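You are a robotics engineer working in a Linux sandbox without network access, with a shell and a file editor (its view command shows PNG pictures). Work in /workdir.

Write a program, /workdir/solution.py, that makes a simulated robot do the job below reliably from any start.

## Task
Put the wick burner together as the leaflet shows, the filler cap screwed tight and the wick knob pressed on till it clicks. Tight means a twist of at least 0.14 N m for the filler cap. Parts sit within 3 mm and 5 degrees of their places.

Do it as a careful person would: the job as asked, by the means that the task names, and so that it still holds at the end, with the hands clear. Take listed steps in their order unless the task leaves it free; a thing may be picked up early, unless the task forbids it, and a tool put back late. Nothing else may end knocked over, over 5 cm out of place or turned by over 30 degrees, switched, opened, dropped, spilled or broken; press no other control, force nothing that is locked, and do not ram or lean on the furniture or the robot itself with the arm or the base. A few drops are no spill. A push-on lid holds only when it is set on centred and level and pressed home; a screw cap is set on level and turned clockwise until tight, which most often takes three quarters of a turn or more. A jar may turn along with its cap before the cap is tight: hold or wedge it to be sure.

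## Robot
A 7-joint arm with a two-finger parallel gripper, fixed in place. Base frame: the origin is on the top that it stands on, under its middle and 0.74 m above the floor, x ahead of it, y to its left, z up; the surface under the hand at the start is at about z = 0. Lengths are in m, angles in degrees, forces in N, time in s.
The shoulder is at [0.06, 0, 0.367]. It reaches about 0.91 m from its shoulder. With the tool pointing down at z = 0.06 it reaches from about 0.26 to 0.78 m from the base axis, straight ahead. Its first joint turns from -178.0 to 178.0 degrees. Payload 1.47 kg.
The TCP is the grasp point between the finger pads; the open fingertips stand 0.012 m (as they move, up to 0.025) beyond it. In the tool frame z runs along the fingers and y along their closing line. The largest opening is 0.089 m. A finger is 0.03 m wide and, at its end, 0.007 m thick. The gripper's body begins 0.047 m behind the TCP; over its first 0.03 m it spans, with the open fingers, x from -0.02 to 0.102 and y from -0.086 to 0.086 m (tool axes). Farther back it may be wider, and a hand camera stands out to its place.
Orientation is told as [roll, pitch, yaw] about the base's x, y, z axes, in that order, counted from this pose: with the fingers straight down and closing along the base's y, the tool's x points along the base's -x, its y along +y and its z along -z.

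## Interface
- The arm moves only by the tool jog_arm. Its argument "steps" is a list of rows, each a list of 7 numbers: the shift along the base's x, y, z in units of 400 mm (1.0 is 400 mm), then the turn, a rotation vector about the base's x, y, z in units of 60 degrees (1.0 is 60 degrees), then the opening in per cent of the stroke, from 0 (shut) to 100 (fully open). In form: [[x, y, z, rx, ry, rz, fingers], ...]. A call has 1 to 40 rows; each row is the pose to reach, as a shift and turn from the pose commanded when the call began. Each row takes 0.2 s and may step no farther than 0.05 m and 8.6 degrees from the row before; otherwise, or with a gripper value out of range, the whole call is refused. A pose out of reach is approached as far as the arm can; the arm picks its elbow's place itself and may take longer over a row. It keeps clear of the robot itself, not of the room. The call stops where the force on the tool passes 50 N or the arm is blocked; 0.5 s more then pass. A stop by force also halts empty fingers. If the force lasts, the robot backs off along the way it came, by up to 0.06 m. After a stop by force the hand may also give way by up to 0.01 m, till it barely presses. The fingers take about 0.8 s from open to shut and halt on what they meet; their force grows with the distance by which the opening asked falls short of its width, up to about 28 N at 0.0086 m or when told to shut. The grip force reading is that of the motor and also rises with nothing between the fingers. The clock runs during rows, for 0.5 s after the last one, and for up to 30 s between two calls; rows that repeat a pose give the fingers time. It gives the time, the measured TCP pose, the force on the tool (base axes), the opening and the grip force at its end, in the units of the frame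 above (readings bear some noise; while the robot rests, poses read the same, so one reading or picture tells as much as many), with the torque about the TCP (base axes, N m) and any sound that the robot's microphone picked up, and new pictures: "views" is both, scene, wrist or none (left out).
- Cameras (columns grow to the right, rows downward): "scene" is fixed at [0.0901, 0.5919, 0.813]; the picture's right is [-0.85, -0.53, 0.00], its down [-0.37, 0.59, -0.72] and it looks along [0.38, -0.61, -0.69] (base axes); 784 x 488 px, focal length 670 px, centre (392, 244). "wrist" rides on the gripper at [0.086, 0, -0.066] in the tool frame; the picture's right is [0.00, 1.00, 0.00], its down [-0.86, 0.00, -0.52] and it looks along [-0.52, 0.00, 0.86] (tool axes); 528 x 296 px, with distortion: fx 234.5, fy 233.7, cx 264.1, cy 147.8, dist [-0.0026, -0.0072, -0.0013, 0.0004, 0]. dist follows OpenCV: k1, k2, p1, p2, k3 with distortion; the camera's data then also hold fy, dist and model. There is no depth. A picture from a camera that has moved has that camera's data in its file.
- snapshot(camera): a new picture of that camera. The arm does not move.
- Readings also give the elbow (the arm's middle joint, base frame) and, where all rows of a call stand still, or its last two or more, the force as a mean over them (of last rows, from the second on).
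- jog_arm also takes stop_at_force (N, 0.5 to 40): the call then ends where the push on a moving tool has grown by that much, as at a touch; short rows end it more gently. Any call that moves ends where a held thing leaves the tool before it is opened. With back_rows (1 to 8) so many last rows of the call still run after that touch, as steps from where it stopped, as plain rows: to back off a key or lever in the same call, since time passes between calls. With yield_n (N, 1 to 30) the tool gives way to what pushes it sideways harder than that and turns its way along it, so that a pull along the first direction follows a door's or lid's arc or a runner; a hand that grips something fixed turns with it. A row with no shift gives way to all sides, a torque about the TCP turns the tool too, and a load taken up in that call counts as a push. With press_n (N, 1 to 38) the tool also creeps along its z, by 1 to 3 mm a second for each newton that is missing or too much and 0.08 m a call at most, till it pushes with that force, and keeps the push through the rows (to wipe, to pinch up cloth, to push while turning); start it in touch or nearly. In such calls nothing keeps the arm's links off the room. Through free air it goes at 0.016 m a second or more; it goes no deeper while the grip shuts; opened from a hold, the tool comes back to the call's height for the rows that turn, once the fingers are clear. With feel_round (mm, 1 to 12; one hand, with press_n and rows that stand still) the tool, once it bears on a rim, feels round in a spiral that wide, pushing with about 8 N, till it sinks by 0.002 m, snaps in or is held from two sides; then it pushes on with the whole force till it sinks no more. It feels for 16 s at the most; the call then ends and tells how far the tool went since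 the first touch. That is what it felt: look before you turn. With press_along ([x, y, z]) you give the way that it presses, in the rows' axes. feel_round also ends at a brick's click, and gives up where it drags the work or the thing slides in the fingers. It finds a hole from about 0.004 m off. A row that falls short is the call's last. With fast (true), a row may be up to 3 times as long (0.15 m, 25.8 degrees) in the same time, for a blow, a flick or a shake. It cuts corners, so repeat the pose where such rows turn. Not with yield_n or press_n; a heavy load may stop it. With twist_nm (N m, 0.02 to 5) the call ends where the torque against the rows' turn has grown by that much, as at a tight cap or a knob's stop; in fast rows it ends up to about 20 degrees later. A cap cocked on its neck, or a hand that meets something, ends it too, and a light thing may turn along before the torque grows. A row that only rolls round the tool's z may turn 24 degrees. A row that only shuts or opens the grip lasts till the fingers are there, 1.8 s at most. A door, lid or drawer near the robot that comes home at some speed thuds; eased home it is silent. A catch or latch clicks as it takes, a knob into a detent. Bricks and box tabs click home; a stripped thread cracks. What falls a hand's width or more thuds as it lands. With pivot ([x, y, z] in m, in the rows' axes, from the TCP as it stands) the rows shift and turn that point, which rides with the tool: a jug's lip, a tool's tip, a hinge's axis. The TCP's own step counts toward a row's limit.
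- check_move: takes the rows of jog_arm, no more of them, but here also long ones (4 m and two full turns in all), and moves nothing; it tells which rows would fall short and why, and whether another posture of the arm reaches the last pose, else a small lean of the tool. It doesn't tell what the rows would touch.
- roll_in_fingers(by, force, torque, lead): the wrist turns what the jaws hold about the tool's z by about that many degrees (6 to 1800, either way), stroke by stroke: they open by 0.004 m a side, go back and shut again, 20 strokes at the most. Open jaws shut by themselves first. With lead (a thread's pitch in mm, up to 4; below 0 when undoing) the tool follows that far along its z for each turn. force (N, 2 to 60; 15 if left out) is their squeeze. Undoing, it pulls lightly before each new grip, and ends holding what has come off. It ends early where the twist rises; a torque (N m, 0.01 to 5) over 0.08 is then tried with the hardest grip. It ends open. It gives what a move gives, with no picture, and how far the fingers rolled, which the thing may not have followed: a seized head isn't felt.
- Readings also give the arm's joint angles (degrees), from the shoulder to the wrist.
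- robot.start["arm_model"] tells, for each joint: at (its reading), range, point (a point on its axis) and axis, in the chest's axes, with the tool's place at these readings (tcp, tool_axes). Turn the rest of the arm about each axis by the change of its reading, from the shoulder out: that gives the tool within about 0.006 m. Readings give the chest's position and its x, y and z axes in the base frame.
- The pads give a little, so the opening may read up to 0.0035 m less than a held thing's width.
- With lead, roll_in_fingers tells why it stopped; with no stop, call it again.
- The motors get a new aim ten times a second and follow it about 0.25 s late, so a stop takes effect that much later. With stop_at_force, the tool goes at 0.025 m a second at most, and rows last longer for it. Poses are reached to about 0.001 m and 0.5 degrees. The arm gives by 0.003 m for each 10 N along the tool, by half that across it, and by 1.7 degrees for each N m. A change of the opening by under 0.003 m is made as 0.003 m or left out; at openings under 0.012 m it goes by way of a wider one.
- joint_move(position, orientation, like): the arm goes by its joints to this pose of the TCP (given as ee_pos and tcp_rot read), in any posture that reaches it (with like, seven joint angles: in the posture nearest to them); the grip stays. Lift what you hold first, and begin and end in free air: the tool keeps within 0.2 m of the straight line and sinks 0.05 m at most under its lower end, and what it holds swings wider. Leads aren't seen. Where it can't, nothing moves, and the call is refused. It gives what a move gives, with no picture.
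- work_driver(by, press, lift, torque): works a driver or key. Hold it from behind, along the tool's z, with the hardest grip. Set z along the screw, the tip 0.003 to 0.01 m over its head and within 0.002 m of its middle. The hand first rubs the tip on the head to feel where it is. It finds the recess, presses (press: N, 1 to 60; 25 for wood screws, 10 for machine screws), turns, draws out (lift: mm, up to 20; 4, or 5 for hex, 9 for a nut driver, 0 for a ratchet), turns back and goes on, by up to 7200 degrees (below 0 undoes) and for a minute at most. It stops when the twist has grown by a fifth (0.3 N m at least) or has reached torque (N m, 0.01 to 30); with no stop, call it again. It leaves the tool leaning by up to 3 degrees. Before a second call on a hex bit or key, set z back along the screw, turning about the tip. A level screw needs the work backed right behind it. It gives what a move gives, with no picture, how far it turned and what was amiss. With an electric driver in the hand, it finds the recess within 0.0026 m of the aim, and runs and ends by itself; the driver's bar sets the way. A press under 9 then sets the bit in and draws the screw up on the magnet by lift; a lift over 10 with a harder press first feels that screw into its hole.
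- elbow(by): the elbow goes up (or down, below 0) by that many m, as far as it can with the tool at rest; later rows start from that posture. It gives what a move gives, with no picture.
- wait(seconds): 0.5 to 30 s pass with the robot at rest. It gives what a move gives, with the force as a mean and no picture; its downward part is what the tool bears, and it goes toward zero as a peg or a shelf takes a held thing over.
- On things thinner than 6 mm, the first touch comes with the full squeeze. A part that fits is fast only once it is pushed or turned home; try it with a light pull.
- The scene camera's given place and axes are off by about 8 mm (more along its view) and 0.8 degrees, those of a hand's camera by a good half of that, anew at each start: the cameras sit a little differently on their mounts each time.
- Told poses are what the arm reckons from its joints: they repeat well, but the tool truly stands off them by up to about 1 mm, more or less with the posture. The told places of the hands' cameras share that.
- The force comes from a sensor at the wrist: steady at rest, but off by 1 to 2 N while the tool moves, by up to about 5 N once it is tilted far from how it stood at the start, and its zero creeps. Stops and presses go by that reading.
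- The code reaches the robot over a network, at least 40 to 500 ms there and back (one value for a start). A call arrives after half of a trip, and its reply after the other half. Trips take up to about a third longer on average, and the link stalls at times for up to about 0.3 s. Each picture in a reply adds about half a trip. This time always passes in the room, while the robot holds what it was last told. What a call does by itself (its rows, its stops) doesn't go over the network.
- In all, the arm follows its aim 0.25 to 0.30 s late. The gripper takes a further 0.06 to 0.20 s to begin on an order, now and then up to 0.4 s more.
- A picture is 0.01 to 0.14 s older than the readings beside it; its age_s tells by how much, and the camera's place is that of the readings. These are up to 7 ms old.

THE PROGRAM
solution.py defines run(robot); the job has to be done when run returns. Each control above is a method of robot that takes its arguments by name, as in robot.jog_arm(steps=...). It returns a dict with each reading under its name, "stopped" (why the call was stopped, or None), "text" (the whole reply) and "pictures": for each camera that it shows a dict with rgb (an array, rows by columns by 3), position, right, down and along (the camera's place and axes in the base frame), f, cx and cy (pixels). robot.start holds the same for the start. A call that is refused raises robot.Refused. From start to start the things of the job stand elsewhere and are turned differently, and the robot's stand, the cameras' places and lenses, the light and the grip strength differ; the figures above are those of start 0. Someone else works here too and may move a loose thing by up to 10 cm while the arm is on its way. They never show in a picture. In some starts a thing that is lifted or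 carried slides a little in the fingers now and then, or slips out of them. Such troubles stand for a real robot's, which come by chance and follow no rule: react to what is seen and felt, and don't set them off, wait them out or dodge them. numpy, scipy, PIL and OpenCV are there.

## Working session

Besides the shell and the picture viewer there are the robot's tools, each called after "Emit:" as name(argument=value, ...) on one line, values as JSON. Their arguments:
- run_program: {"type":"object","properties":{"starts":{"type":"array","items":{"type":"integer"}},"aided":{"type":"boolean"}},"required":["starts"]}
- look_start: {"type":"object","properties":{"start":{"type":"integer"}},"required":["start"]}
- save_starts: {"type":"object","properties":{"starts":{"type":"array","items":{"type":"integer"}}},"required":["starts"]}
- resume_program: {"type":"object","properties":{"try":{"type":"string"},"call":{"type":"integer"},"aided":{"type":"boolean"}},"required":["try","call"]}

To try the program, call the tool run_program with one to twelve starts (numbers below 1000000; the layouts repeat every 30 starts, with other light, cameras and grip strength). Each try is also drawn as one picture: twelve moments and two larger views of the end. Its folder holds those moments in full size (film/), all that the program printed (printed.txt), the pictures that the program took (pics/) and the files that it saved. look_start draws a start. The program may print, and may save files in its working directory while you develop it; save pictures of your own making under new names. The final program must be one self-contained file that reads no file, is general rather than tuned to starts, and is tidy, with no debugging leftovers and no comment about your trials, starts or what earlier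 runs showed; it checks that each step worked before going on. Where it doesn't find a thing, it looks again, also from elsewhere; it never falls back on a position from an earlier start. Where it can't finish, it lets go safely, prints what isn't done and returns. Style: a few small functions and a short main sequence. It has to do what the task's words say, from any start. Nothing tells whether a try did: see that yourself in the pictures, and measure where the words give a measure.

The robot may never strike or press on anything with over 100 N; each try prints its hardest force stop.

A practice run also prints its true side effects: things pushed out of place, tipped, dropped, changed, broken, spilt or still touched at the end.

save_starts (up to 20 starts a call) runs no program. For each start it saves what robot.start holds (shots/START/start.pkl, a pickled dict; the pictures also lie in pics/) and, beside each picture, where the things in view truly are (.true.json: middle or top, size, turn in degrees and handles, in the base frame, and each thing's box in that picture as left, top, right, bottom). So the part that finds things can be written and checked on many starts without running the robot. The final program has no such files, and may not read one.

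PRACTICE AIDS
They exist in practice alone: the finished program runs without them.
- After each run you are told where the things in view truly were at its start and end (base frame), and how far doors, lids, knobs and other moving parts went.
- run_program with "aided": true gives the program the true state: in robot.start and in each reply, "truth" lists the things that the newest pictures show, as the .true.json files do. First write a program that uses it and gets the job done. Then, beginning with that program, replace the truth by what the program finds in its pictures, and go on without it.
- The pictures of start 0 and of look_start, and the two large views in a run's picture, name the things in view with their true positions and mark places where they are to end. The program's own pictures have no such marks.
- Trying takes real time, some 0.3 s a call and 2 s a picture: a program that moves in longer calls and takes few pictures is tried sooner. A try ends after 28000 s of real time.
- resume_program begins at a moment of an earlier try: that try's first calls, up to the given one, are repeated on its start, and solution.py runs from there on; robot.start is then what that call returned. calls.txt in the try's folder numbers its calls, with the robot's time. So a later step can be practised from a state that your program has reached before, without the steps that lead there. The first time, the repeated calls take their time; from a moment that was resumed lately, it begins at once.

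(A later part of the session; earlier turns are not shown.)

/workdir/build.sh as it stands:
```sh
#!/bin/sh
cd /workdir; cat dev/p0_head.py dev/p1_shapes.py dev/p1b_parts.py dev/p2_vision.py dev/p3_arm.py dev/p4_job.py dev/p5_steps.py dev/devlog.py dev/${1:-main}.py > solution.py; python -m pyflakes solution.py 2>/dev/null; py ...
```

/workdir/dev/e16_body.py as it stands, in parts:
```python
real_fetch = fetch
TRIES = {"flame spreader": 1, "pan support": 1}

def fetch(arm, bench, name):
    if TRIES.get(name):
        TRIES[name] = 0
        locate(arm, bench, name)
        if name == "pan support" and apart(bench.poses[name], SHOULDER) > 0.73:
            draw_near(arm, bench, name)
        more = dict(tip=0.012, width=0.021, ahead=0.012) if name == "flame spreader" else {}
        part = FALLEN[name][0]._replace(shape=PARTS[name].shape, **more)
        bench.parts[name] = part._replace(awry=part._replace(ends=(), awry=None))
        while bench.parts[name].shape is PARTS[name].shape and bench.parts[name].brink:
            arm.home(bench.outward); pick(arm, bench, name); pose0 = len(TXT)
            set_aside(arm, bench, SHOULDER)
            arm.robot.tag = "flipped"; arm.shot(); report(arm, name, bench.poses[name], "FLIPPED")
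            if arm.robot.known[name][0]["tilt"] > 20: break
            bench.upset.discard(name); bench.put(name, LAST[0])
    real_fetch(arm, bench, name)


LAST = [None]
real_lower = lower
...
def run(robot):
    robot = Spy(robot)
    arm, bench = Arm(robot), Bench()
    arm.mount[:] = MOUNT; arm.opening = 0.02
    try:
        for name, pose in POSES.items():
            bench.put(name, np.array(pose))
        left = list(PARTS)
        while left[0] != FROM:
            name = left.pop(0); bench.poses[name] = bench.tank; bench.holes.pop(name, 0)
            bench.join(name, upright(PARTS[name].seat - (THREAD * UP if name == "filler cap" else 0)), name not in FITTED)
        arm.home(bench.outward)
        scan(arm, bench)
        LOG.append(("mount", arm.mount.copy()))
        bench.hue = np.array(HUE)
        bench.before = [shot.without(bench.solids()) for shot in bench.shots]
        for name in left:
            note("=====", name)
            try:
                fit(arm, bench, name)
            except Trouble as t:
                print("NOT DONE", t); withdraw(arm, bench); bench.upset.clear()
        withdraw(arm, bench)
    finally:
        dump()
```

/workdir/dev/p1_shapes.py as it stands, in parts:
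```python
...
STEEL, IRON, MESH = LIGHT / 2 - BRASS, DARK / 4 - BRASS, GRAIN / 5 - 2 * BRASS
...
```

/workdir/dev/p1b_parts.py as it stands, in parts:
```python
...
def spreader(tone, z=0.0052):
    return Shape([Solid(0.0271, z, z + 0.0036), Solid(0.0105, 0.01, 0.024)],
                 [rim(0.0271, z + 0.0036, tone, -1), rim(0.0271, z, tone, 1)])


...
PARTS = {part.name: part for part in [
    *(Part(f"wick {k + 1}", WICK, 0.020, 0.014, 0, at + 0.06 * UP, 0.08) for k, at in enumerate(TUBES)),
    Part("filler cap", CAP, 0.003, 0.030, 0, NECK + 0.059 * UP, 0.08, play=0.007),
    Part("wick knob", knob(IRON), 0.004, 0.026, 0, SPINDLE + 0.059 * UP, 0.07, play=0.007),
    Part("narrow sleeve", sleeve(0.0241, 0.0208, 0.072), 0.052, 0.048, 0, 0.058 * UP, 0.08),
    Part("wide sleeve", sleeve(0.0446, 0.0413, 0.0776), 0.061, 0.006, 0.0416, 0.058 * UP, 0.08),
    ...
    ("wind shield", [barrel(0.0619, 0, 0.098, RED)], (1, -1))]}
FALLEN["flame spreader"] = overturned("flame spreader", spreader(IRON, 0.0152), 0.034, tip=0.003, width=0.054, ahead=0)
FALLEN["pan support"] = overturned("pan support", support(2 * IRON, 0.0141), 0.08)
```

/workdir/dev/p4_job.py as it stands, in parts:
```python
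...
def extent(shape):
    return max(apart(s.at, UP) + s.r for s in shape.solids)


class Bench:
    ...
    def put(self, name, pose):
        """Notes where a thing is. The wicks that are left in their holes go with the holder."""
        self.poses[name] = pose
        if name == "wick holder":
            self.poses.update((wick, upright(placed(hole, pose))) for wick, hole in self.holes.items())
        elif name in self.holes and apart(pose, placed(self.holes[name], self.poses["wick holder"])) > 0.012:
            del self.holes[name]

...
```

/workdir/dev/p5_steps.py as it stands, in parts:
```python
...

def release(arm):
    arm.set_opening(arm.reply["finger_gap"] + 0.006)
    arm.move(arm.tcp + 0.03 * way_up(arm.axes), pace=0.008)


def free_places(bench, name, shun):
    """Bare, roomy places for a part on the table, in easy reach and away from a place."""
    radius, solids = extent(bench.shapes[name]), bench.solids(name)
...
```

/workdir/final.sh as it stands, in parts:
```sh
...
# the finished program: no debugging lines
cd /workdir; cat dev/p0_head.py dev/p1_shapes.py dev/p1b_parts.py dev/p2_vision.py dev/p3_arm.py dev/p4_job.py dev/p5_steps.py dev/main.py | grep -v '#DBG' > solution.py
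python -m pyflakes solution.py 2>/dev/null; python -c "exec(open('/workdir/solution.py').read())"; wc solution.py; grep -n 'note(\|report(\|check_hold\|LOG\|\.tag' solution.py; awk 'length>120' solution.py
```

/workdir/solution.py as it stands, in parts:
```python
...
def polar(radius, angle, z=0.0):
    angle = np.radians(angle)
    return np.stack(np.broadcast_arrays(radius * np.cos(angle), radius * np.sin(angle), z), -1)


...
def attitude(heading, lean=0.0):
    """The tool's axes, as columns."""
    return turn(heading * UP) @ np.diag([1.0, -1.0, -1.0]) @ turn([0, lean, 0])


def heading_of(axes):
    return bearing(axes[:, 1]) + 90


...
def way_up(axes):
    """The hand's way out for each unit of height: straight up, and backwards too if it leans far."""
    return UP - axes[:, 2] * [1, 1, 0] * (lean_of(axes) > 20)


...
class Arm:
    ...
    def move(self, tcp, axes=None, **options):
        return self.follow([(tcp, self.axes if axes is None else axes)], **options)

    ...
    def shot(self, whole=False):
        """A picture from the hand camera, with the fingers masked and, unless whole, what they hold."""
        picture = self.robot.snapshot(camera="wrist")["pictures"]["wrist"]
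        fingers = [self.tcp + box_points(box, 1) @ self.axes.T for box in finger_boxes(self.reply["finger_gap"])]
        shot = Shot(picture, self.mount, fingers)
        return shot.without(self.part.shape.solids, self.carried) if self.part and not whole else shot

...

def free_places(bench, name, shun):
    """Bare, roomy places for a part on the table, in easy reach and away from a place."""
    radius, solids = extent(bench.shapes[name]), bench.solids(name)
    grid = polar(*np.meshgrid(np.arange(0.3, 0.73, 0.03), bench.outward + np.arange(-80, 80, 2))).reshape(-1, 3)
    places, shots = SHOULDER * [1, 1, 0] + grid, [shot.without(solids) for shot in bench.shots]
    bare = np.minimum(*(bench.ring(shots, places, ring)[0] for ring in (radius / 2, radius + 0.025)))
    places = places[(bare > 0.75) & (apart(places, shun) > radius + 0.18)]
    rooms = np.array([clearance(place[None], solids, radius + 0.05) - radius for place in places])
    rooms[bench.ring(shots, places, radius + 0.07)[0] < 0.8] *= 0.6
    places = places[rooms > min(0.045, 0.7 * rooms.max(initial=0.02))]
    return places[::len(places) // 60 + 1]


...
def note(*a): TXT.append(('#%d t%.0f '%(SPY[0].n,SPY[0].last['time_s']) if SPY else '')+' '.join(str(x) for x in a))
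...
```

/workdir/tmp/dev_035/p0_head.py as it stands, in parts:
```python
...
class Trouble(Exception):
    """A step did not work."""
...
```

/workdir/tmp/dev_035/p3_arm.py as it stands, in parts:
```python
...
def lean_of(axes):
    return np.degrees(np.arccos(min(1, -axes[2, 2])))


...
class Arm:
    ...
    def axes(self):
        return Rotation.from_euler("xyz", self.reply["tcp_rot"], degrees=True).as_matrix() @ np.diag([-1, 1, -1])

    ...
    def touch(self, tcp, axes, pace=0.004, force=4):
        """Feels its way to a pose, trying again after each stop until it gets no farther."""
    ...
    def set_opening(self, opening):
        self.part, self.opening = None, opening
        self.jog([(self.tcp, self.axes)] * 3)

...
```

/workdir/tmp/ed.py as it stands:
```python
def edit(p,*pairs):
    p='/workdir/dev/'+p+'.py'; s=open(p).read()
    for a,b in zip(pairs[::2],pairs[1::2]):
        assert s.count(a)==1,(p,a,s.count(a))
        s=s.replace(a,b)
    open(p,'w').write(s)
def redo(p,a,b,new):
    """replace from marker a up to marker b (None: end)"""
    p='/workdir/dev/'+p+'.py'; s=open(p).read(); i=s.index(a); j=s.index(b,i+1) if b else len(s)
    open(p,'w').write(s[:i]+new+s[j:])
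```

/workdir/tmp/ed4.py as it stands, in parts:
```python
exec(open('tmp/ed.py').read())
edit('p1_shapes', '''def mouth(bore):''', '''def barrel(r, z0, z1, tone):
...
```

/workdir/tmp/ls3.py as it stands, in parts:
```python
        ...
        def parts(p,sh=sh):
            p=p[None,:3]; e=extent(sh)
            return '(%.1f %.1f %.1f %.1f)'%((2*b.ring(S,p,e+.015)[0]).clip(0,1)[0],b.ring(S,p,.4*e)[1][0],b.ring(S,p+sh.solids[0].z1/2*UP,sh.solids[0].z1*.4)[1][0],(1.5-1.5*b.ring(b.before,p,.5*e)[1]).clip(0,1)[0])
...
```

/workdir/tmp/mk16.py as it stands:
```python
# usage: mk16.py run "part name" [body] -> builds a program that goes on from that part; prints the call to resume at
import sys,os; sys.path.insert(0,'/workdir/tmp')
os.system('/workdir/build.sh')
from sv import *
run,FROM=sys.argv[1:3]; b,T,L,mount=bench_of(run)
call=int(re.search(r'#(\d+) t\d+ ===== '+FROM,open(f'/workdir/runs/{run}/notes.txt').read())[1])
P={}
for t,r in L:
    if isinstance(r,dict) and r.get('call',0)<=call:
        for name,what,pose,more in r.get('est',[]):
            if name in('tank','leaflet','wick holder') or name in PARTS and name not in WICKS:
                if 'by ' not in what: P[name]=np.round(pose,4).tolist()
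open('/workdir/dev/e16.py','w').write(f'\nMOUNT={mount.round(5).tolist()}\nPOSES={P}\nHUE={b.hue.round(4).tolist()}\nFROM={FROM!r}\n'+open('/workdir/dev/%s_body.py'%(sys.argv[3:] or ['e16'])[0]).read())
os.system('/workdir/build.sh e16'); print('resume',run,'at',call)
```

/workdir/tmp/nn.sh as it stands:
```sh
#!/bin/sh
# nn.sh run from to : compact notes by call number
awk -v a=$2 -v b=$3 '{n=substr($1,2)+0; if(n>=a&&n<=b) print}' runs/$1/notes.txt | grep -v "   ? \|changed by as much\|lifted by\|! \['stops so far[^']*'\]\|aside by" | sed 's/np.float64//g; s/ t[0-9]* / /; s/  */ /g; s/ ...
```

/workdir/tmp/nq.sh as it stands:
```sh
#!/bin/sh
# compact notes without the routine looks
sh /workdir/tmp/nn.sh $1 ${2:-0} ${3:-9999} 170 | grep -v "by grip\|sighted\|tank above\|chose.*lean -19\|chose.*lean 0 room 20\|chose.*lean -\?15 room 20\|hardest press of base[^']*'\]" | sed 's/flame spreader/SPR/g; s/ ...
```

```bash
cd /workdir; sh tmp/nq.sh 039_start145 | head -75
```

```text
#12 ===== SPR
#17 SPR above 0.69 [0.759 0.081]  [0.1 1.1] tilt 0
#21 SPR above 0.65 [0.759 0.082]  [0.4 0.3] tilt 0
#25 chose #1 of 152 twist -16 lean 35 room 8.9  [ 26. 42. -20. 113. -9. -7. 31.]
#26 SPR look 0.61 drawback 70 width 21 [0.759 0.081]  [-0.3 1.1] tilt 0
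#29 gap 0.02 [0.8, -0.2, 2.5]
#36 chose #0 of 102 twist 164 lean 35 room 20.0  [ -74. 50. -14. 78. 18. 88. -174.]
#36 aside at [ 0.1564 -0.4396 0. 0. 0. 180. ]
#40 foot above seat 0.7 [-0.1, 0.1, 0.6]
#43 SPR FLIPPED [ 0.156 -0.44]  [-0.4 -3.4] tilt 0
#51 SPR above 0.72 [ 0.157 -0.444]  [-0.7 0.7] tilt 0
#53 chose #0 of 144 twist -2 lean -34 room 20.0  [-60. 54. -27. 76. 19. 89. -10.]
#54 SPR look 0.64 drawback 0 width 21 [ 0.156 -0.441]  [ 0.1 -1.6] tilt 0
#57 gap 0.02 [-0.3, -0.8, 2.8]
#63 chose #0 of 93 twist 5 lean -34 room 20.0  [-60. 44. -31. 97. 16. 80. -17.]
#63 aside at [ 0.0761 -0.3897 0. 0. 0. 180. ]
#67 foot above seat 1.2 [-0.1, 0.1, 0.5]
#70 SPR FLIPPED [ 0.076 -0.39]  [ 0.9 -3.3] tilt 0
#76 SPR above 0.71 [ 0.077 -0.394]  [-0.1 0.7] tilt 0
#78 chose #0 of 227 twist -2 lean -34 room 20.0  [-63. 44. -32. 96. 20. 81. -12.]
#79 SPR look 0.65 drawback 0 width 21 [ 0.077 -0.391]  [ 0. -1.6] tilt 0
#82 gap 0.0195 [-0.1, -0.2, 2.8]
#88 chose #0 of 95 twist -8 lean -34 room 20.0  [-51. 29. -33. 121. 19. 70. -7.]
#88 aside at [ 0.1243 -0.293 0. 0. 0. 180. ]
#92 foot above seat 1.1 [0.2, 0.3, 0.7]
#95 SPR FLIPPED [ 0.124 -0.293]  [-0.3 -4.] tilt 0
#101 SPR above 0.71 [ 0.125 -0.298]  [-0.9 1.1] tilt 0
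#103 chose #0 of 202 twist -2 lean -34 room 20.0  [-46. 31. -34. 120. 17. 70. -12.]
#104 SPR look 0.65 drawback 0 width 21 [ 0.124 -0.297]  [-0.2 -0.5] tilt 0
#107 gap 0.02 [-0.2, -0.4, 2.6]
#113 chose #0 of 93 twist 5 lean -34 room 20.0  [-58. 44. -34. 97. 18. 80. -19.]
#113 aside at [ 0.0761 -0.3897 0. 0. 0. 180. ]
#117 foot above seat 1.1 [0.1, 0.2, 0.5]
#120 SPR FLIPPED [ 0.076 -0.39]  [-0.1 -3.3] tilt 0
#126 SPR above 0.68 [ 0.077 -0.394]  [-0.9 1.1] tilt 0
#128 chose #0 of 227 twist -46 lean -34 room 20.0  [-74. 34. -34. 115. 43. 72. 16.]
#129 SPR look 0.60 drawback 0 width 21 [ 0.078 -0.393]  [-2.2 0.2] tilt 0
#132 gap 0.02 [-0.4, -0.3, 1.5]
#137 chose #0 of 95 twist -45 lean -34 room 20.0  [-73. 34. -36. 115. 43. 72. 15.]
#137 aside at [ 0.0761 -0.3897 0. 0. 0. 180. ]
#141 foot above seat 0.8 [-0.1, 0.5, 0.8]
#144 SPR FLIPPED [ 0.076 -0.39]  [-4.1 -2.3] tilt 0
#151 SPR above 0.72 [ 0.073 -0.392]  [-0.8 0.3] tilt 0
#154 chose #0 of 229 twist -1 lean -34 room 20.0  [-56. 48. -41. 95. 26. 84. -18.]
#155 SPR look 0.64 drawback 0 width 21 [ 0.072 -0.391]  [-0.3 -1.1] tilt 0
#158 gap 0.0195 [0.1, -0.6, 3.2]
#164 chose #0 of 94 twist 6 lean -34 room 20.0  [-51. 55. -36. 78. 22. 89. -20.]
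#164 aside at [ 0.1564 -0.4396 0. 0. 0. 200. ]
#168 foot above seat 0.8 [0.0, 0.0, 0.6]
#171 SPR FLIPPED [ 0.156 -0.44]  [ 0.6 -3.4] tilt 0
#178 SPR above 0.69 [ 0.157 -0.444]  [-0.3 0.8] tilt 0
#180 chose #0 of 144 twist -2 lean -34 room 20.0  [-65. 53. -20. 76. 15. 88. -8.]
#181 SPR look 0.65 drawback 0 width 21 [ 0.157 -0.443]  [ 0.1 -0.3] tilt 0
#184 gap 0.0 [0.2, 0.1, 0.5]
#184 TROUBLE SPR the grip missed
#185 SPR trouble [ 0.157 -0.443]  [ 1.1 65.7] tilt 0
#193 SPR above 0.67 [ 0.158 -0.377]  [-0.4 -0.1] tilt 0
#213 examined 4 [0.58, 0.58, 0.25, 0.25]
#213 SPR examined standing [ 0.158 -0.378]  [-0.3 1.] tilt 0
#216 chose #0 of 129 twist -95 lean 0 room 14.1  [-72. 10. -3. 146. 1. 24. 94.]
#217 SPR look 0.59 drawback 0 width 21 [ 0.158 -0.377]  [-0.5 0.3] tilt 0
#220 gap 0.02 [0.2, 0.0, 0.3]
#229 chose #0 of 31 twist 1 lean 0 room 10.3  [-29. 1. 22. 127. -0. 52. -1.]
#230 SPR hover by sight [ 0.508 -0.061 0.222]  [ 0.1 -0.4 0.2] tilt 0
#236 foot above seat -0.1 [0.3, 0.1, 0.8]
#240 SPR done 0.46 off 1.6 [ 0.507 -0.061 0.123]  [1.4 1.3] tilt 0
#240 ===== wind shield
#245 wind shield above 0.77 [ 0.305 -0.149]  [-0.6 0.9] tilt 0
#248 wind shield look 0.82 drawback 0 width 5 [ 0.304 -0.149]  [0.1 1.] tilt 0
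#251 gap 0.0047 [0.6, 0.0, 0.4]
#260 chose #0 of 24 twist 4 lean -0 room 2.1  [-10. -0. 9. 128. 0. 52. -4.]
#261 wind shield hover by sight [ 0.507 -0.06 0.155]  [ 0.5 -0.6 0.4] tilt 1
#266 foot above seat -1.2 [0.0, -0.1, -1.8]
#270 wind shield done 0.77 off 1.2 [ 0.509 -0.06 0.052]  [-0.5 1.] tilt 0
#270 ===== SUP
```

```bash
cd /workdir && sh tmp/nq.sh 039_start145 270 | grep -v "scan" | head -60
```

```text
#270 wind shield done 0.77 off 1.2 [ 0.509 -0.06 0.052]  [-0.5 1.] tilt 0
#270 ===== SUP
#274 SUP above 0.63 [ 0.849 -0.218]  [ 0.9 -6.2] tilt 0
#277 chose #0 of 5 twist 22 lean 16 room 16.0  [-18. 76. -0. 43. 8. 47. -27.]
#280 drawn [-0.1368 0.0392 -0.0037] [0.6, -0.3, 0.4]
#287 SUP above 0.61 [ 0.714 -0.191]  [-0.1 -5.3] tilt 0
#290 chose #0 of 16 twist 10 lean 0 room 18.4  [-12. 55. 2. 71. -2. 54. -10.]
#291 SUP look 0.52 drawback 0 width 26 [ 0.714 -0.191]  [-0.2 -5.4] tilt 0
#294 gap 0.0255 [0.4, 0.9, 0.1]
#300 chose #0 of 136 twist 103 lean -0 room 17.7  [-23. 47. 13. 86. -13. 48. -96.]
#300 aside at [ 0.7358 -0.1393 0. 0. 0. 180. ]
#304 foot above seat -0.3 [0.4, -0.2, -1.9]
#307 SUP FLIPPED [ 0.736 -0.139]  [7.2 0.3] tilt 0
#312 SUP above 0.67 [ 0.736 -0.14]  [6.8 0.6] tilt 0
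#315 chose #0 of 2 twist -65 lean -34 room 18.0  [-28. 64. 1. 55. 30. 79. 52.]
#316 SUP look 0.53 drawback 0 width 26 [ 0.737 -0.139]  [6.3 0.1] tilt 0
#319 gap 0.026 [0.1, 0.2, 0.1]
#326 chose #0 of 15 twist -71 lean 84 room 20.0  [ 36. 50. -12. 105. -94. 71. 156.]
#326 aside at [ 0.7832 0.0007 0.0733 47.9391 -130.4533 -78.4044]
#331 foot above seat 3.1 [0.8, 0.6, 0.4]
#334 SUP FLIPPED [0.783 0.001]  [-25.2 34.3 -17. ] tilt 126
#339 SUP above 0.42 [0.654 0.009]  [ 12.3 5.5 -15. ] tilt 21
#349 examined 2 [0.21, 0.16, 0.26, 0.16]
#349 SUP examined lying [ 0.647 -0.007]  [ 19.1 21.3 -15. ] tilt 21
#353 SUP above 0.42 [0.652 0.014]  [ 14.2 0.1 -15. ] tilt 21
#369 examined 4 [0.14, 0.13, 0.16, 0.1]
#369 SUP examined lying [0.63 0.02]  [ 35.9 -5.6 -15. ] tilt 21
#386 SUP above 0.42 [0.652 0.01]  [ 13.6 3.9 -15. ] tilt 21
#402 examined 4 [0.14, 0.11, 0.15, 0.06]
#402 SUP examined lying [0.643 0.013]  [ 23.4 0.8 -15. ] tilt 21
#422 SUP above 0.32 [0.651 0.023]  [ 15.4 -9.2 -15. ] tilt 21
#437 examined 4 [0.14, 0.09, 0.15, 0.1]
#437 SUP examined lying [0.63 0.02]  [ 35.7 -6.3 -15. ] tilt 21
#437 TROUBLE SUP the SUP is not to be seen
#438 SUP trouble [0.63 0.02]  [ 35.7 -6.3 -15. ] tilt 21
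#446 SUP above 0.39 [ 0.656 -0.01]  [ 9.6 24.5 -15. ] tilt 21
#459 examined 3 [0.17, 0.14, 0.14, 0.13]
#459 SUP examined lying [0.657 0.004]  [ 8.6 9.9 -15. ] tilt 21
#464 SUP above 0.41 [0.652 0.014]  [ 14.4 0.2 -15. ] tilt 21
#480 examined 4 [0.14, 0.12, 0.16, 0.09]
#480 SUP examined lying [0.63 0.02]  [ 35.8 -5.7 -15. ] tilt 21
#498 SUP above 0.31 [0.647 0.023]  [ 18.6 -9. -15. ] tilt 21
#513 examined 4 [0.14, 0.13, 0.16, 0.11]
#513 SUP examined lying [0.627 0.02]  [ 38.6 -5.9 -15. ] tilt 21
#531 SUP above 0.40 [0.652 0.01]  [ 14. 3.5 -15. ] tilt 21
#546 examined 4 [0.14, 0.13, 0.16, 0.09]
#546 SUP examined lying [0.632 0.02]  [ 34.3 -6. -15. ] tilt 21
#546 TROUBLE SUP the SUP is not to be seen
#547 SUP trouble [0.632 0.02]  [ 34.3 -6. -15. ] tilt 21
#554 SUP above 0.33 [0.639 0.028]  [ 26.9 -13.8 -15. ] tilt 21
#559 SUP above 0.39 [0.652 0.011]  [ 13.7 2.6 -15. ] tilt 21
#574 examined 4 [0.14, 0.13, 0.15, 0.06]
#574 SUP examined lying [0.642 0.013]  [ 24.1 0.8 -15. ] tilt 21
#591 SUP above 0.38 [ 0.654 -0.009]  [ 11.7 23. -15. ] tilt 21
#604 examined 3 [0.16, 0.13, 0.15, 0.11]
#604 SUP examined lying [0.657 0.004]  [ 9. 10.2 -15. ] tilt 21
#625 SUP above 0.30 [0.639 0.015]  [ 27.1 -0.6 -15. ] tilt 21
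#640 examined 4 [0.16, 0.13, 0.17, 0.1]
#640 SUP examined lying [ 0.65 -0.003]  [ 16.5 16.9 -15. ] tilt 21
#640 TROUBLE SUP the SUP is not to be seen
```

View /workdir/runs/039_start145/film.png

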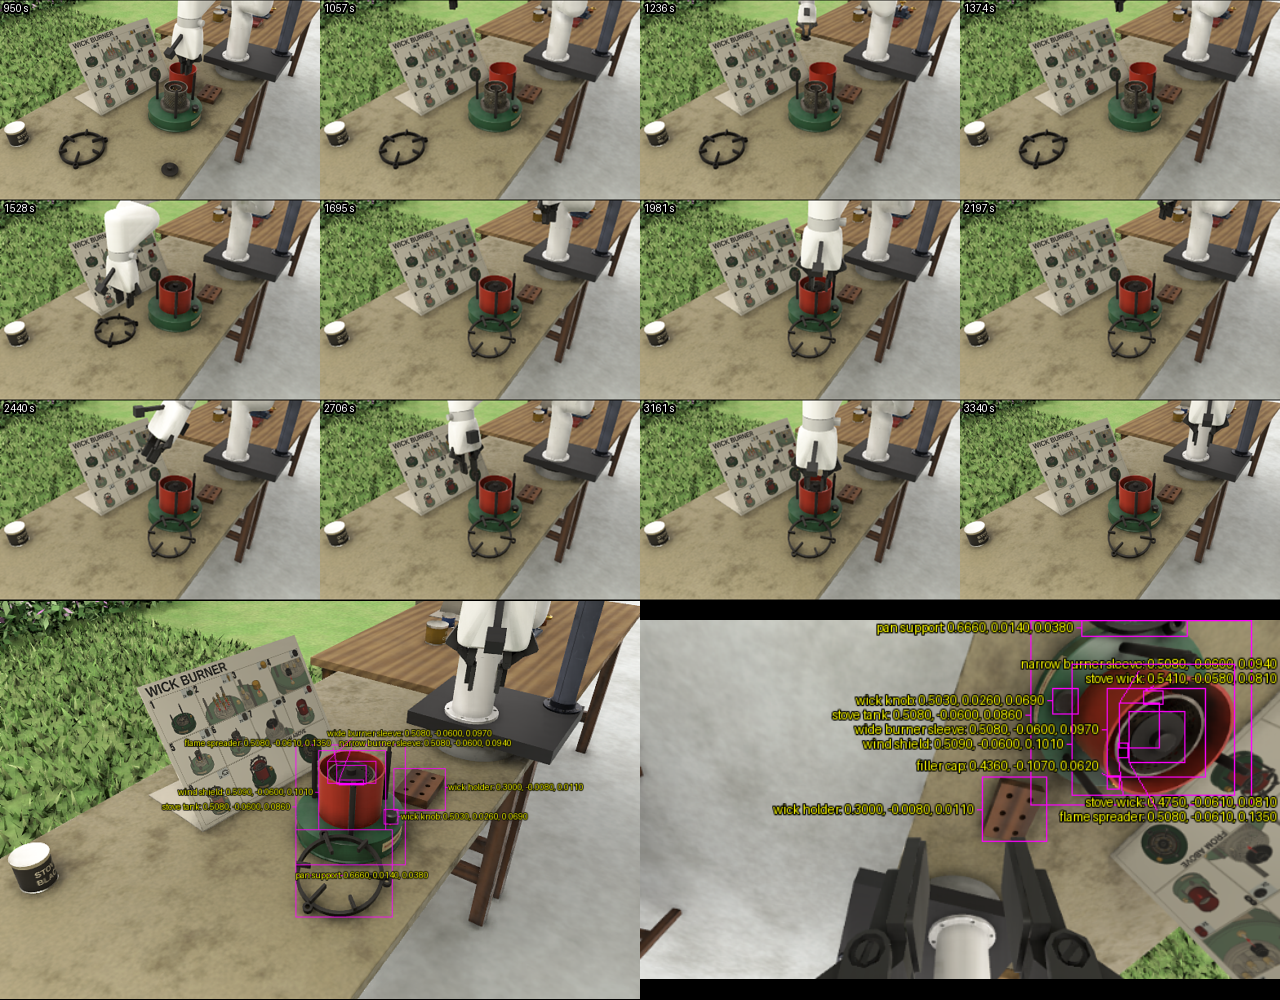

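```bash
cd /workdir && python - <<'E'
exec(open('tmp/ed.py').read())
edit('p1b_parts','spreader(IRON, 0.0152), 0.034,','spreader(IRON, 0.0152), 0.04,')
edit('p5_steps','''def release(arm):
    arm.set_opening(arm.reply["finger_gap"] + 0.006)
''','''def release(arm):
    """Lets go. A level hand first draws back from under what topples onto it."""
    radius = extent(arm.part.shape) if arm.part else 0
    arm.set_opening(arm.reply["finger_gap"] + 0.006)
    if lean_of(arm.axes) > 70:
        arm.touch(arm.tcp - 1.2 * radius * arm.axes[:, 2], arm.axes, force=10)
''')
s=open('dev/e16_body.py').read()
s=s.replace('ahead=0.012) if','ahead=0.012, brink=0.052) if').replace('while bench.parts[name].shape is PARTS[name].shape and bench.parts[name].brink:','for _ in range(3):')
s=s.replace('''            bench.upset.discard(name); bench.put(name, LAST[0])
''','''            bench.upset.discard(name); bench.put(name, LAST[0])
        else: raise Trouble("not flipped")
''').replace('''        for name in left:''','''        global LIMIT
        for name in left:
            LIMIT = robot.n + 330''')
s=s.replace('''LAST = [None]''','''real_locate = locate


def locate(arm, bench, name):
    if arm.robot.n > LIMIT: raise SystemError("too long")
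    return real_locate(arm, bench, name)


LAST = [None]''').replace('''    finally:''','''    except SystemError: print("too long")
    finally:''')
open('dev/e16_body.py','w').write(s)
E
python tmp/mk16.py 033_start145 "flame spreader"
```

```text
resume 033_start145 at 533
```

Emit:
resume_program(try="033_start145", call=533, aided=true)

```text
start 145: the program ran to its end; ended at 2174 s after 543 calls; force stops 0; side effects: ws grate on the floor; picture: runs/040_start145/film.png
truly, at the start (base frame, m): stove tank middle [0.51, -0.058, 0.086], turned -176.0 degrees; stove wick middle [0.331, 0.012, 0.025], turned -174.0 degrees; stove wick middle [0.295, 0.008, 0.025], turned -174.0 degrees; stove wick middle [0.259, 0.004, 0.025], turned -174.0 degrees; stove wick middle [0.335, -0.024, 0.025], turned -174.0 degrees; stove wick middle [0.299, -0.028, 0.025], turned -174.0 degrees; stove wick middle [0.263, -0.032, 0.025], turned -174.0 degrees; narrow burner sleeve middle [0.707, 0.002, 0.036], turned 179.0 degrees; flame spreader middle [0.759, 0.082, 0.012], turned 148.0 degrees; wide burner sleeve middle [0.699, -0.095, 0.039], turned -178.0 degrees; wind shield middle [0.304, -0.148, 0.049], turned -171.0 degrees; pan support middle [0.85, -0.224, 0.013], turned -177.0 degrees; filler cap middle [0.791, -0.074, 0.009], turned 155.0 degrees; wick knob middle [0.19, 0.1, 0.011], turned -176.0 degrees; wick holder middle [0.297, -0.01, 0.011], turned -174.0 degrees; leaflet middle [0.46, -0.361, 0.133], turned 173.0 degrees
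truly, at the end (base frame, m): stove tank middle [0.508, -0.059, 0.086], turned -177.0 degrees; stove wick middle [0.49, -0.032, 0.081], turned -180.0 degrees; stove wick middle [0.494, -0.089, 0.081], turned -71.0 degrees; stove wick middle [0.526, -0.087, 0.081], turned -171.0 degrees; stove wick middle [0.541, -0.058, 0.081], turned 169.0 degrees; stove wick middle [0.523, -0.03, 0.081], turned 71.0 degrees; narrow burner sleeve middle [0.508, -0.06, 0.094], turned 99.0 degrees; flame spreader middle [0.508, -0.061, 0.135], turned -74.0 degrees; wide burner sleeve middle [0.508, -0.06, 0.097], turned -179.0 degrees; wind shield middle [0.508, -0.06, 0.101], turned -51.0 degrees; filler cap middle [0.436, -0.107, 0.062], turned -5.0 degrees; wick knob middle [0.503, 0.026, 0.069], turned 123.0 degrees; wick holder middle [0.3, -0.008, 0.011], turned -175.0 degrees; leaflet middle [0.46, -0.361, 0.133], turned 173.0 degrees
flame spreader: not flipped
pan support: the pan support is not to be seen
pan support: the pan support is not to be seen
pan support: the pan support is not to be seen
pan support: the pan support is not to be seen
pan support: the pan support is not to be seen
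pan support: the pan support is not to be seen
too long
```

```bash
cd /workdir; sh tmp/nq.sh $(ls runs | tail -1) | grep -v "scan\|shield" | head -90
```

```text
#12 ===== SPR
#17 SPR above 0.68 [0.76 0.081]  [-0.7 1.3] tilt 0
#21 SPR above 0.66 [0.759 0.081]  [0.2 0.6] tilt 0
#25 chose #1 of 152 twist -16 lean 35 room 8.6  [ 26. 42. -19. 113. -9. -7. 31.]
#26 SPR look 0.61 drawback 70 width 21 [0.759 0.081]  [-0.4 1.3] tilt 0
#29 gap 0.02 [-0.2, -0.1, 3.4]
#36 chose #0 of 99 twist 164 lean 35 room 20.0  [ -73. 30. -12. 115. 16. 72. -175.]
#36 aside at [ 0.1419 -0.3197 0. 0. 0. 180. ]
#40 foot above seat 1.2 [0.2, 0.0, 0.5]
#43 SPR FLIPPED [ 0.142 -0.32]  [-0.9 -3.3] tilt 0
#50 SPR above 0.71 [ 0.141 -0.324]  [-0.3 0.6] tilt 0
#52 chose #0 of 176 twist -3 lean -34 room 10.6  [-49. 34. -31. 112. 17. 74. -11.]
#53 SPR look 0.64 drawback 0 width 21 [ 0.141 -0.321]  [ 0.3 -1.5] tilt 0
#56 gap 0.02 [0.0, -0.5, 3.0]
#63 chose #0 of 124 twist 165 lean 76 room 20.0  [ -86. 81. -4. 38. 20. 135. -166.]
#63 aside at [ 0.166 -0.3021 0.053 110.4104 -0.3007 -13.582 ]
#66 foot above seat -8.0 [0.1, 0.0, -0.3]
#70 SPR FLIPPED [ 0.166 -0.302]  [ 8. 37.1] tilt 0
#78 SPR above 0.67 [ 0.174 -0.266]  [-0.5 1.3] tilt 0
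#80 chose #0 of 146 twist -17 lean -34 room 10.6  [-47. 25. -31. 126. 23. 68. -1.]
#81 SPR look 0.60 drawback 0 width 21 [ 0.175 -0.264]  [-0.7 -1.3] tilt 0
#84 gap 0.0195 [-0.9, -0.2, 4.2]
#91 chose #0 of 125 twist 149 lean 76 room 20.0  [-106. 69. -12. 64. 38. 122. -163.]
#91 aside at [ 0.1085 -0.3505 0.053 -42.9724 -118.0946 76.5718]
#94 foot above seat -7.5 [-0.1, 0.0, -0.4]
#98 SPR FLIPPED [ 0.109 -0.35]  [40.5 31.5] tilt 0
#98 TROUBLE SPR not flipped
#99 SPR trouble [ 0.109 -0.35 0.053]  [ 40.5 31.5 -53. ] tilt 0
#107 SPR above 0.71 [ 0.149 -0.32]  [0.2 0.7] tilt 0
#120 examined 3 [0.56, 0.56, 0.2, 0.19]
#120 SPR examined standing [ 0.148 -0.321]  [1.5 2.] tilt 0
#131 SPR look 0.61 drawback 0 width 21 [ 0.149 -0.32]  [0.1 0.9] tilt 0
#134 gap 0.02 [0.2, 0.1, 0.4]
#143 chose #0 of 31 twist 1 lean -0 room 10.0  [ -9. 1. 2. 126. -0. 52. -1.]
#144 SPR hover by sight [ 0.508 -0.06 0.221]  [0.2 0.1 0.6] tilt 0
#149 foot above seat -0.2 [0.0, 0.1, 0.8]
#153 SPR done 0.44 off 1.4 [ 0.508 -0.061 0.123]  [0.4 0.1] tilt 0
#163 gap 0.0047 [0.2, 0.1, 0.4]
#172 chose #0 of 24 twist 4 lean 0 room 2.2  [-10. -0. 10. 129. 0. 52. -4.]
#178 foot above seat -2.6 [0.3, 0.1, -1.3]
#182 ===== SUP
#186 SUP above 0.63 [ 0.849 -0.217]  [ 0.8 -6.7] tilt 0
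#189 chose #0 of 5 twist 22 lean 16 room 16.0  [-18. 75. 0. 44. 8. 46. -26.]
#192 drawn [-0.1362 0.0397 -0.0037] [0.9, 0.2, 0.3]
#199 SUP above 0.62 [ 0.715 -0.19]  [-0.3 -6.] tilt 0
#202 chose #0 of 16 twist 10 lean 0 room 18.4  [-13. 55. 2. 71. -2. 54. -9.]
#203 SUP look 0.52 drawback 0 width 26 [ 0.715 -0.19]  [-0.2 -6.1] tilt 0
#206 gap 0.026 [0.0, 0.8, 0.5]
#213 chose #0 of 145 twist -153 lean -0 room 20.0  [-53. 15. -40. 146. 22. 24. 137.]
#213 aside at [ 0.0751 -0.3597 0. 0. 0. 200. ]
#217 foot above seat -0.5 [0.3, 0.2, -2.7]
#220 SUP FLIPPED [ 0.075 -0.36]  [6.9 1.7] tilt 0
#228 SUP above 0.61 [ 0.076 -0.362]  [5.9 3.8] tilt 0
#230 chose #0 of 5 twist 19 lean -34 room 18.0  [-58. 43. -35. 103. 11. 73. -28.]
#231 SUP look 0.51 drawback 0 width 26 [ 0.076 -0.36]  [6.2 2.2] tilt 0
#234 gap 0.026 [0.1, 0.1, 0.4]
#241 chose #0 of 26 twist 140 lean 84 room 20.0  [-115. 76. -3. 51. 46. 127. -148.]
#241 aside at [ 0.0794 -0.3572 0.0733 105.2895 -60.9318 -36.5472]
#245 foot above seat 1.7 [-0.2, -0.2, 0.3]
#247 ! ['out of reach, approached as far as the arm can: row 23 (row 23: the arm is stretched; short by 0.003 m and 0.0 degrees)']
#248 ! ['out of reach, approached as far as the arm can: row 2 (row 2: the arm is stretched; short by 0.004 m and 0.0 degrees)']
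#249 ! ['out of reach, approached as far as the arm can: row 2 (row 2: the arm is stretched; short by 0.004 m and 0.0 degrees)']
#250 ! ['out of reach, approached as far as the arm can: row 2 (row 2: the arm is stretched; short by 0.005 m and 0.0 degrees)']
#251 ! ['out of reach, approached as far as the arm can: row 2 (row 2: the arm is stretched; short by 0.005 m and 0.0 degrees)']
#252 ! ['out of reach, approached as far as the arm can: row 2 (row 2: the arm is stretched; short by 0.005 m and 0.0 degrees)']
#253 ! ['out of reach, approached as far as the arm can: row 2 (row 2: the arm is stretched; short by 0.006 m and 0.0 degrees)']
#254 ! ['out of reach, approached as far as the arm can: row 2 (row 2: the arm is stretched; short by 0.006 m and 0.0 degrees)']
#255 ! ['out of reach, approached as far as the arm can: row 2 (row 2: the arm is stretched; short by 0.006 m and 0.0 degrees)']
#256 ! ['out of reach, approached as far as the arm can: row 2 (row 2: the arm is stretched; short by 0.005 m and 0.0 degrees)']
#257 SUP FLIPPED [ 0.079 -0.357]  [-82.4 -34.8 -18. ] tilt 140
#258 ! ['heard: thud']
#265 SUP above 0.16 [-0.186 -0.289]  [ 362.9 -594.4 -740. ] tilt 0
#268 SUP above 0.11 [ 0.306 -0.315]  [-128.6 -567.9 -740. ] tilt 0
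#286 SUP above 0.09 [ 0.478 -0.338]  [-301.2 -545.2 -740. ] tilt 0
#303 SUP above 0.08 [ 0.495 -0.335]  [-318.3 -548.3 -740. ] tilt 0
#303 TROUBLE SUP the SUP is not to be seen
#304 SUP trouble [ 0.483 -0.335]  [-305.8 -548.3 -740. ] tilt 0
#309 chose #0 of 29 twist -25 lean 0 room 11.8  [-19. 33. -32. 82. 18. 70. 16.]
#310 SUP above 0.19 [ 0.243 -0.624]  [ -65.9 -259.2 -740. ] tilt 0
#313 SUP above 0.12 [ 0.486 -0.095]  [-308.6 -788.1 -740. ] tilt 0
#331 SUP above 0.09 [ 0.485 -0.336]  [-307.8 -546.9 -740. ] tilt 0
#347 chose #0 of 29 twist -81 lean 0 room 11.8  [ -0. 27. -56. 99. 24. 67. 65.]
#348 SUP above 0.14 [ 0.473 -0.093]  [-295.8 -790.3 -740. ] tilt 0
#348 TROUBLE SUP the SUP is not to be seen
#349 SUP trouble [ 0.49 -0.336]  [-312.9 -546.8 -740. ] tilt 0
#356 SUP above 0.12 [ 0.518 -0.109]  [-340.6 -774.4 -740. ] tilt 0
#359 SUP above 0.10 [ 0.478 -0.335]  [-301.1 -547.8 -740. ] tilt 0
#376 chose #0 of 29 twist -26 lean 0 room 11.8  [-27. 31. -20. 82. 10. 69. 20.]
#377 SUP above 0.16 [ 0.37 -0.626]  [-193.3 -257.4 -740. ] tilt 0
#397 SUP above 0.13 [ 0.476 -0.085]  [-299.5 -797.9 -740. ] tilt 0
```

```bash
cd /workdir && python - <<'E'
exec(open('tmp/ed.py').read())
redo('p5_steps','def release(arm):','def free_places','''def release(arm):
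    """Lets go. A level hand swings back and down, so that what topples onto the fingers slides off them."""
    arm.set_opening(arm.reply["finger_gap"] + 0.006)
    if lean_of(arm.axes) > 70:
        heading = heading_of(arm.axes)
        arm.touch(arm.tcp - polar(0.11, heading), attitude(heading, 35), force=10)
        arm.robot.tag = "swung"; arm.shot(); note("swung", arm.robot.known.get("pan support")) #DBG
    arm.move(arm.tcp + 0.03 * way_up(arm.axes), pace=0.008)


''')
s=open('dev/e16_body.py').read()
s=s.replace('{"flame spreader": 1,','{"flame spreader": 0,').replace('robot.n + 330','robot.n + 230')
open('dev/e16_body.py','w').write(s)
E
python tmp/mk16.py 033_start145 "flame spreader"; python - <<'E'
exec(open('/workdir/solution.py').read())
print(attitude(0,80).round(2))
E
```

```text
resume 033_start145 at 533
[[ 0.17  0.    0.98]
 [ 0.   -1.    0.  ]
 [ 0.98  0.   -0.17]]
```

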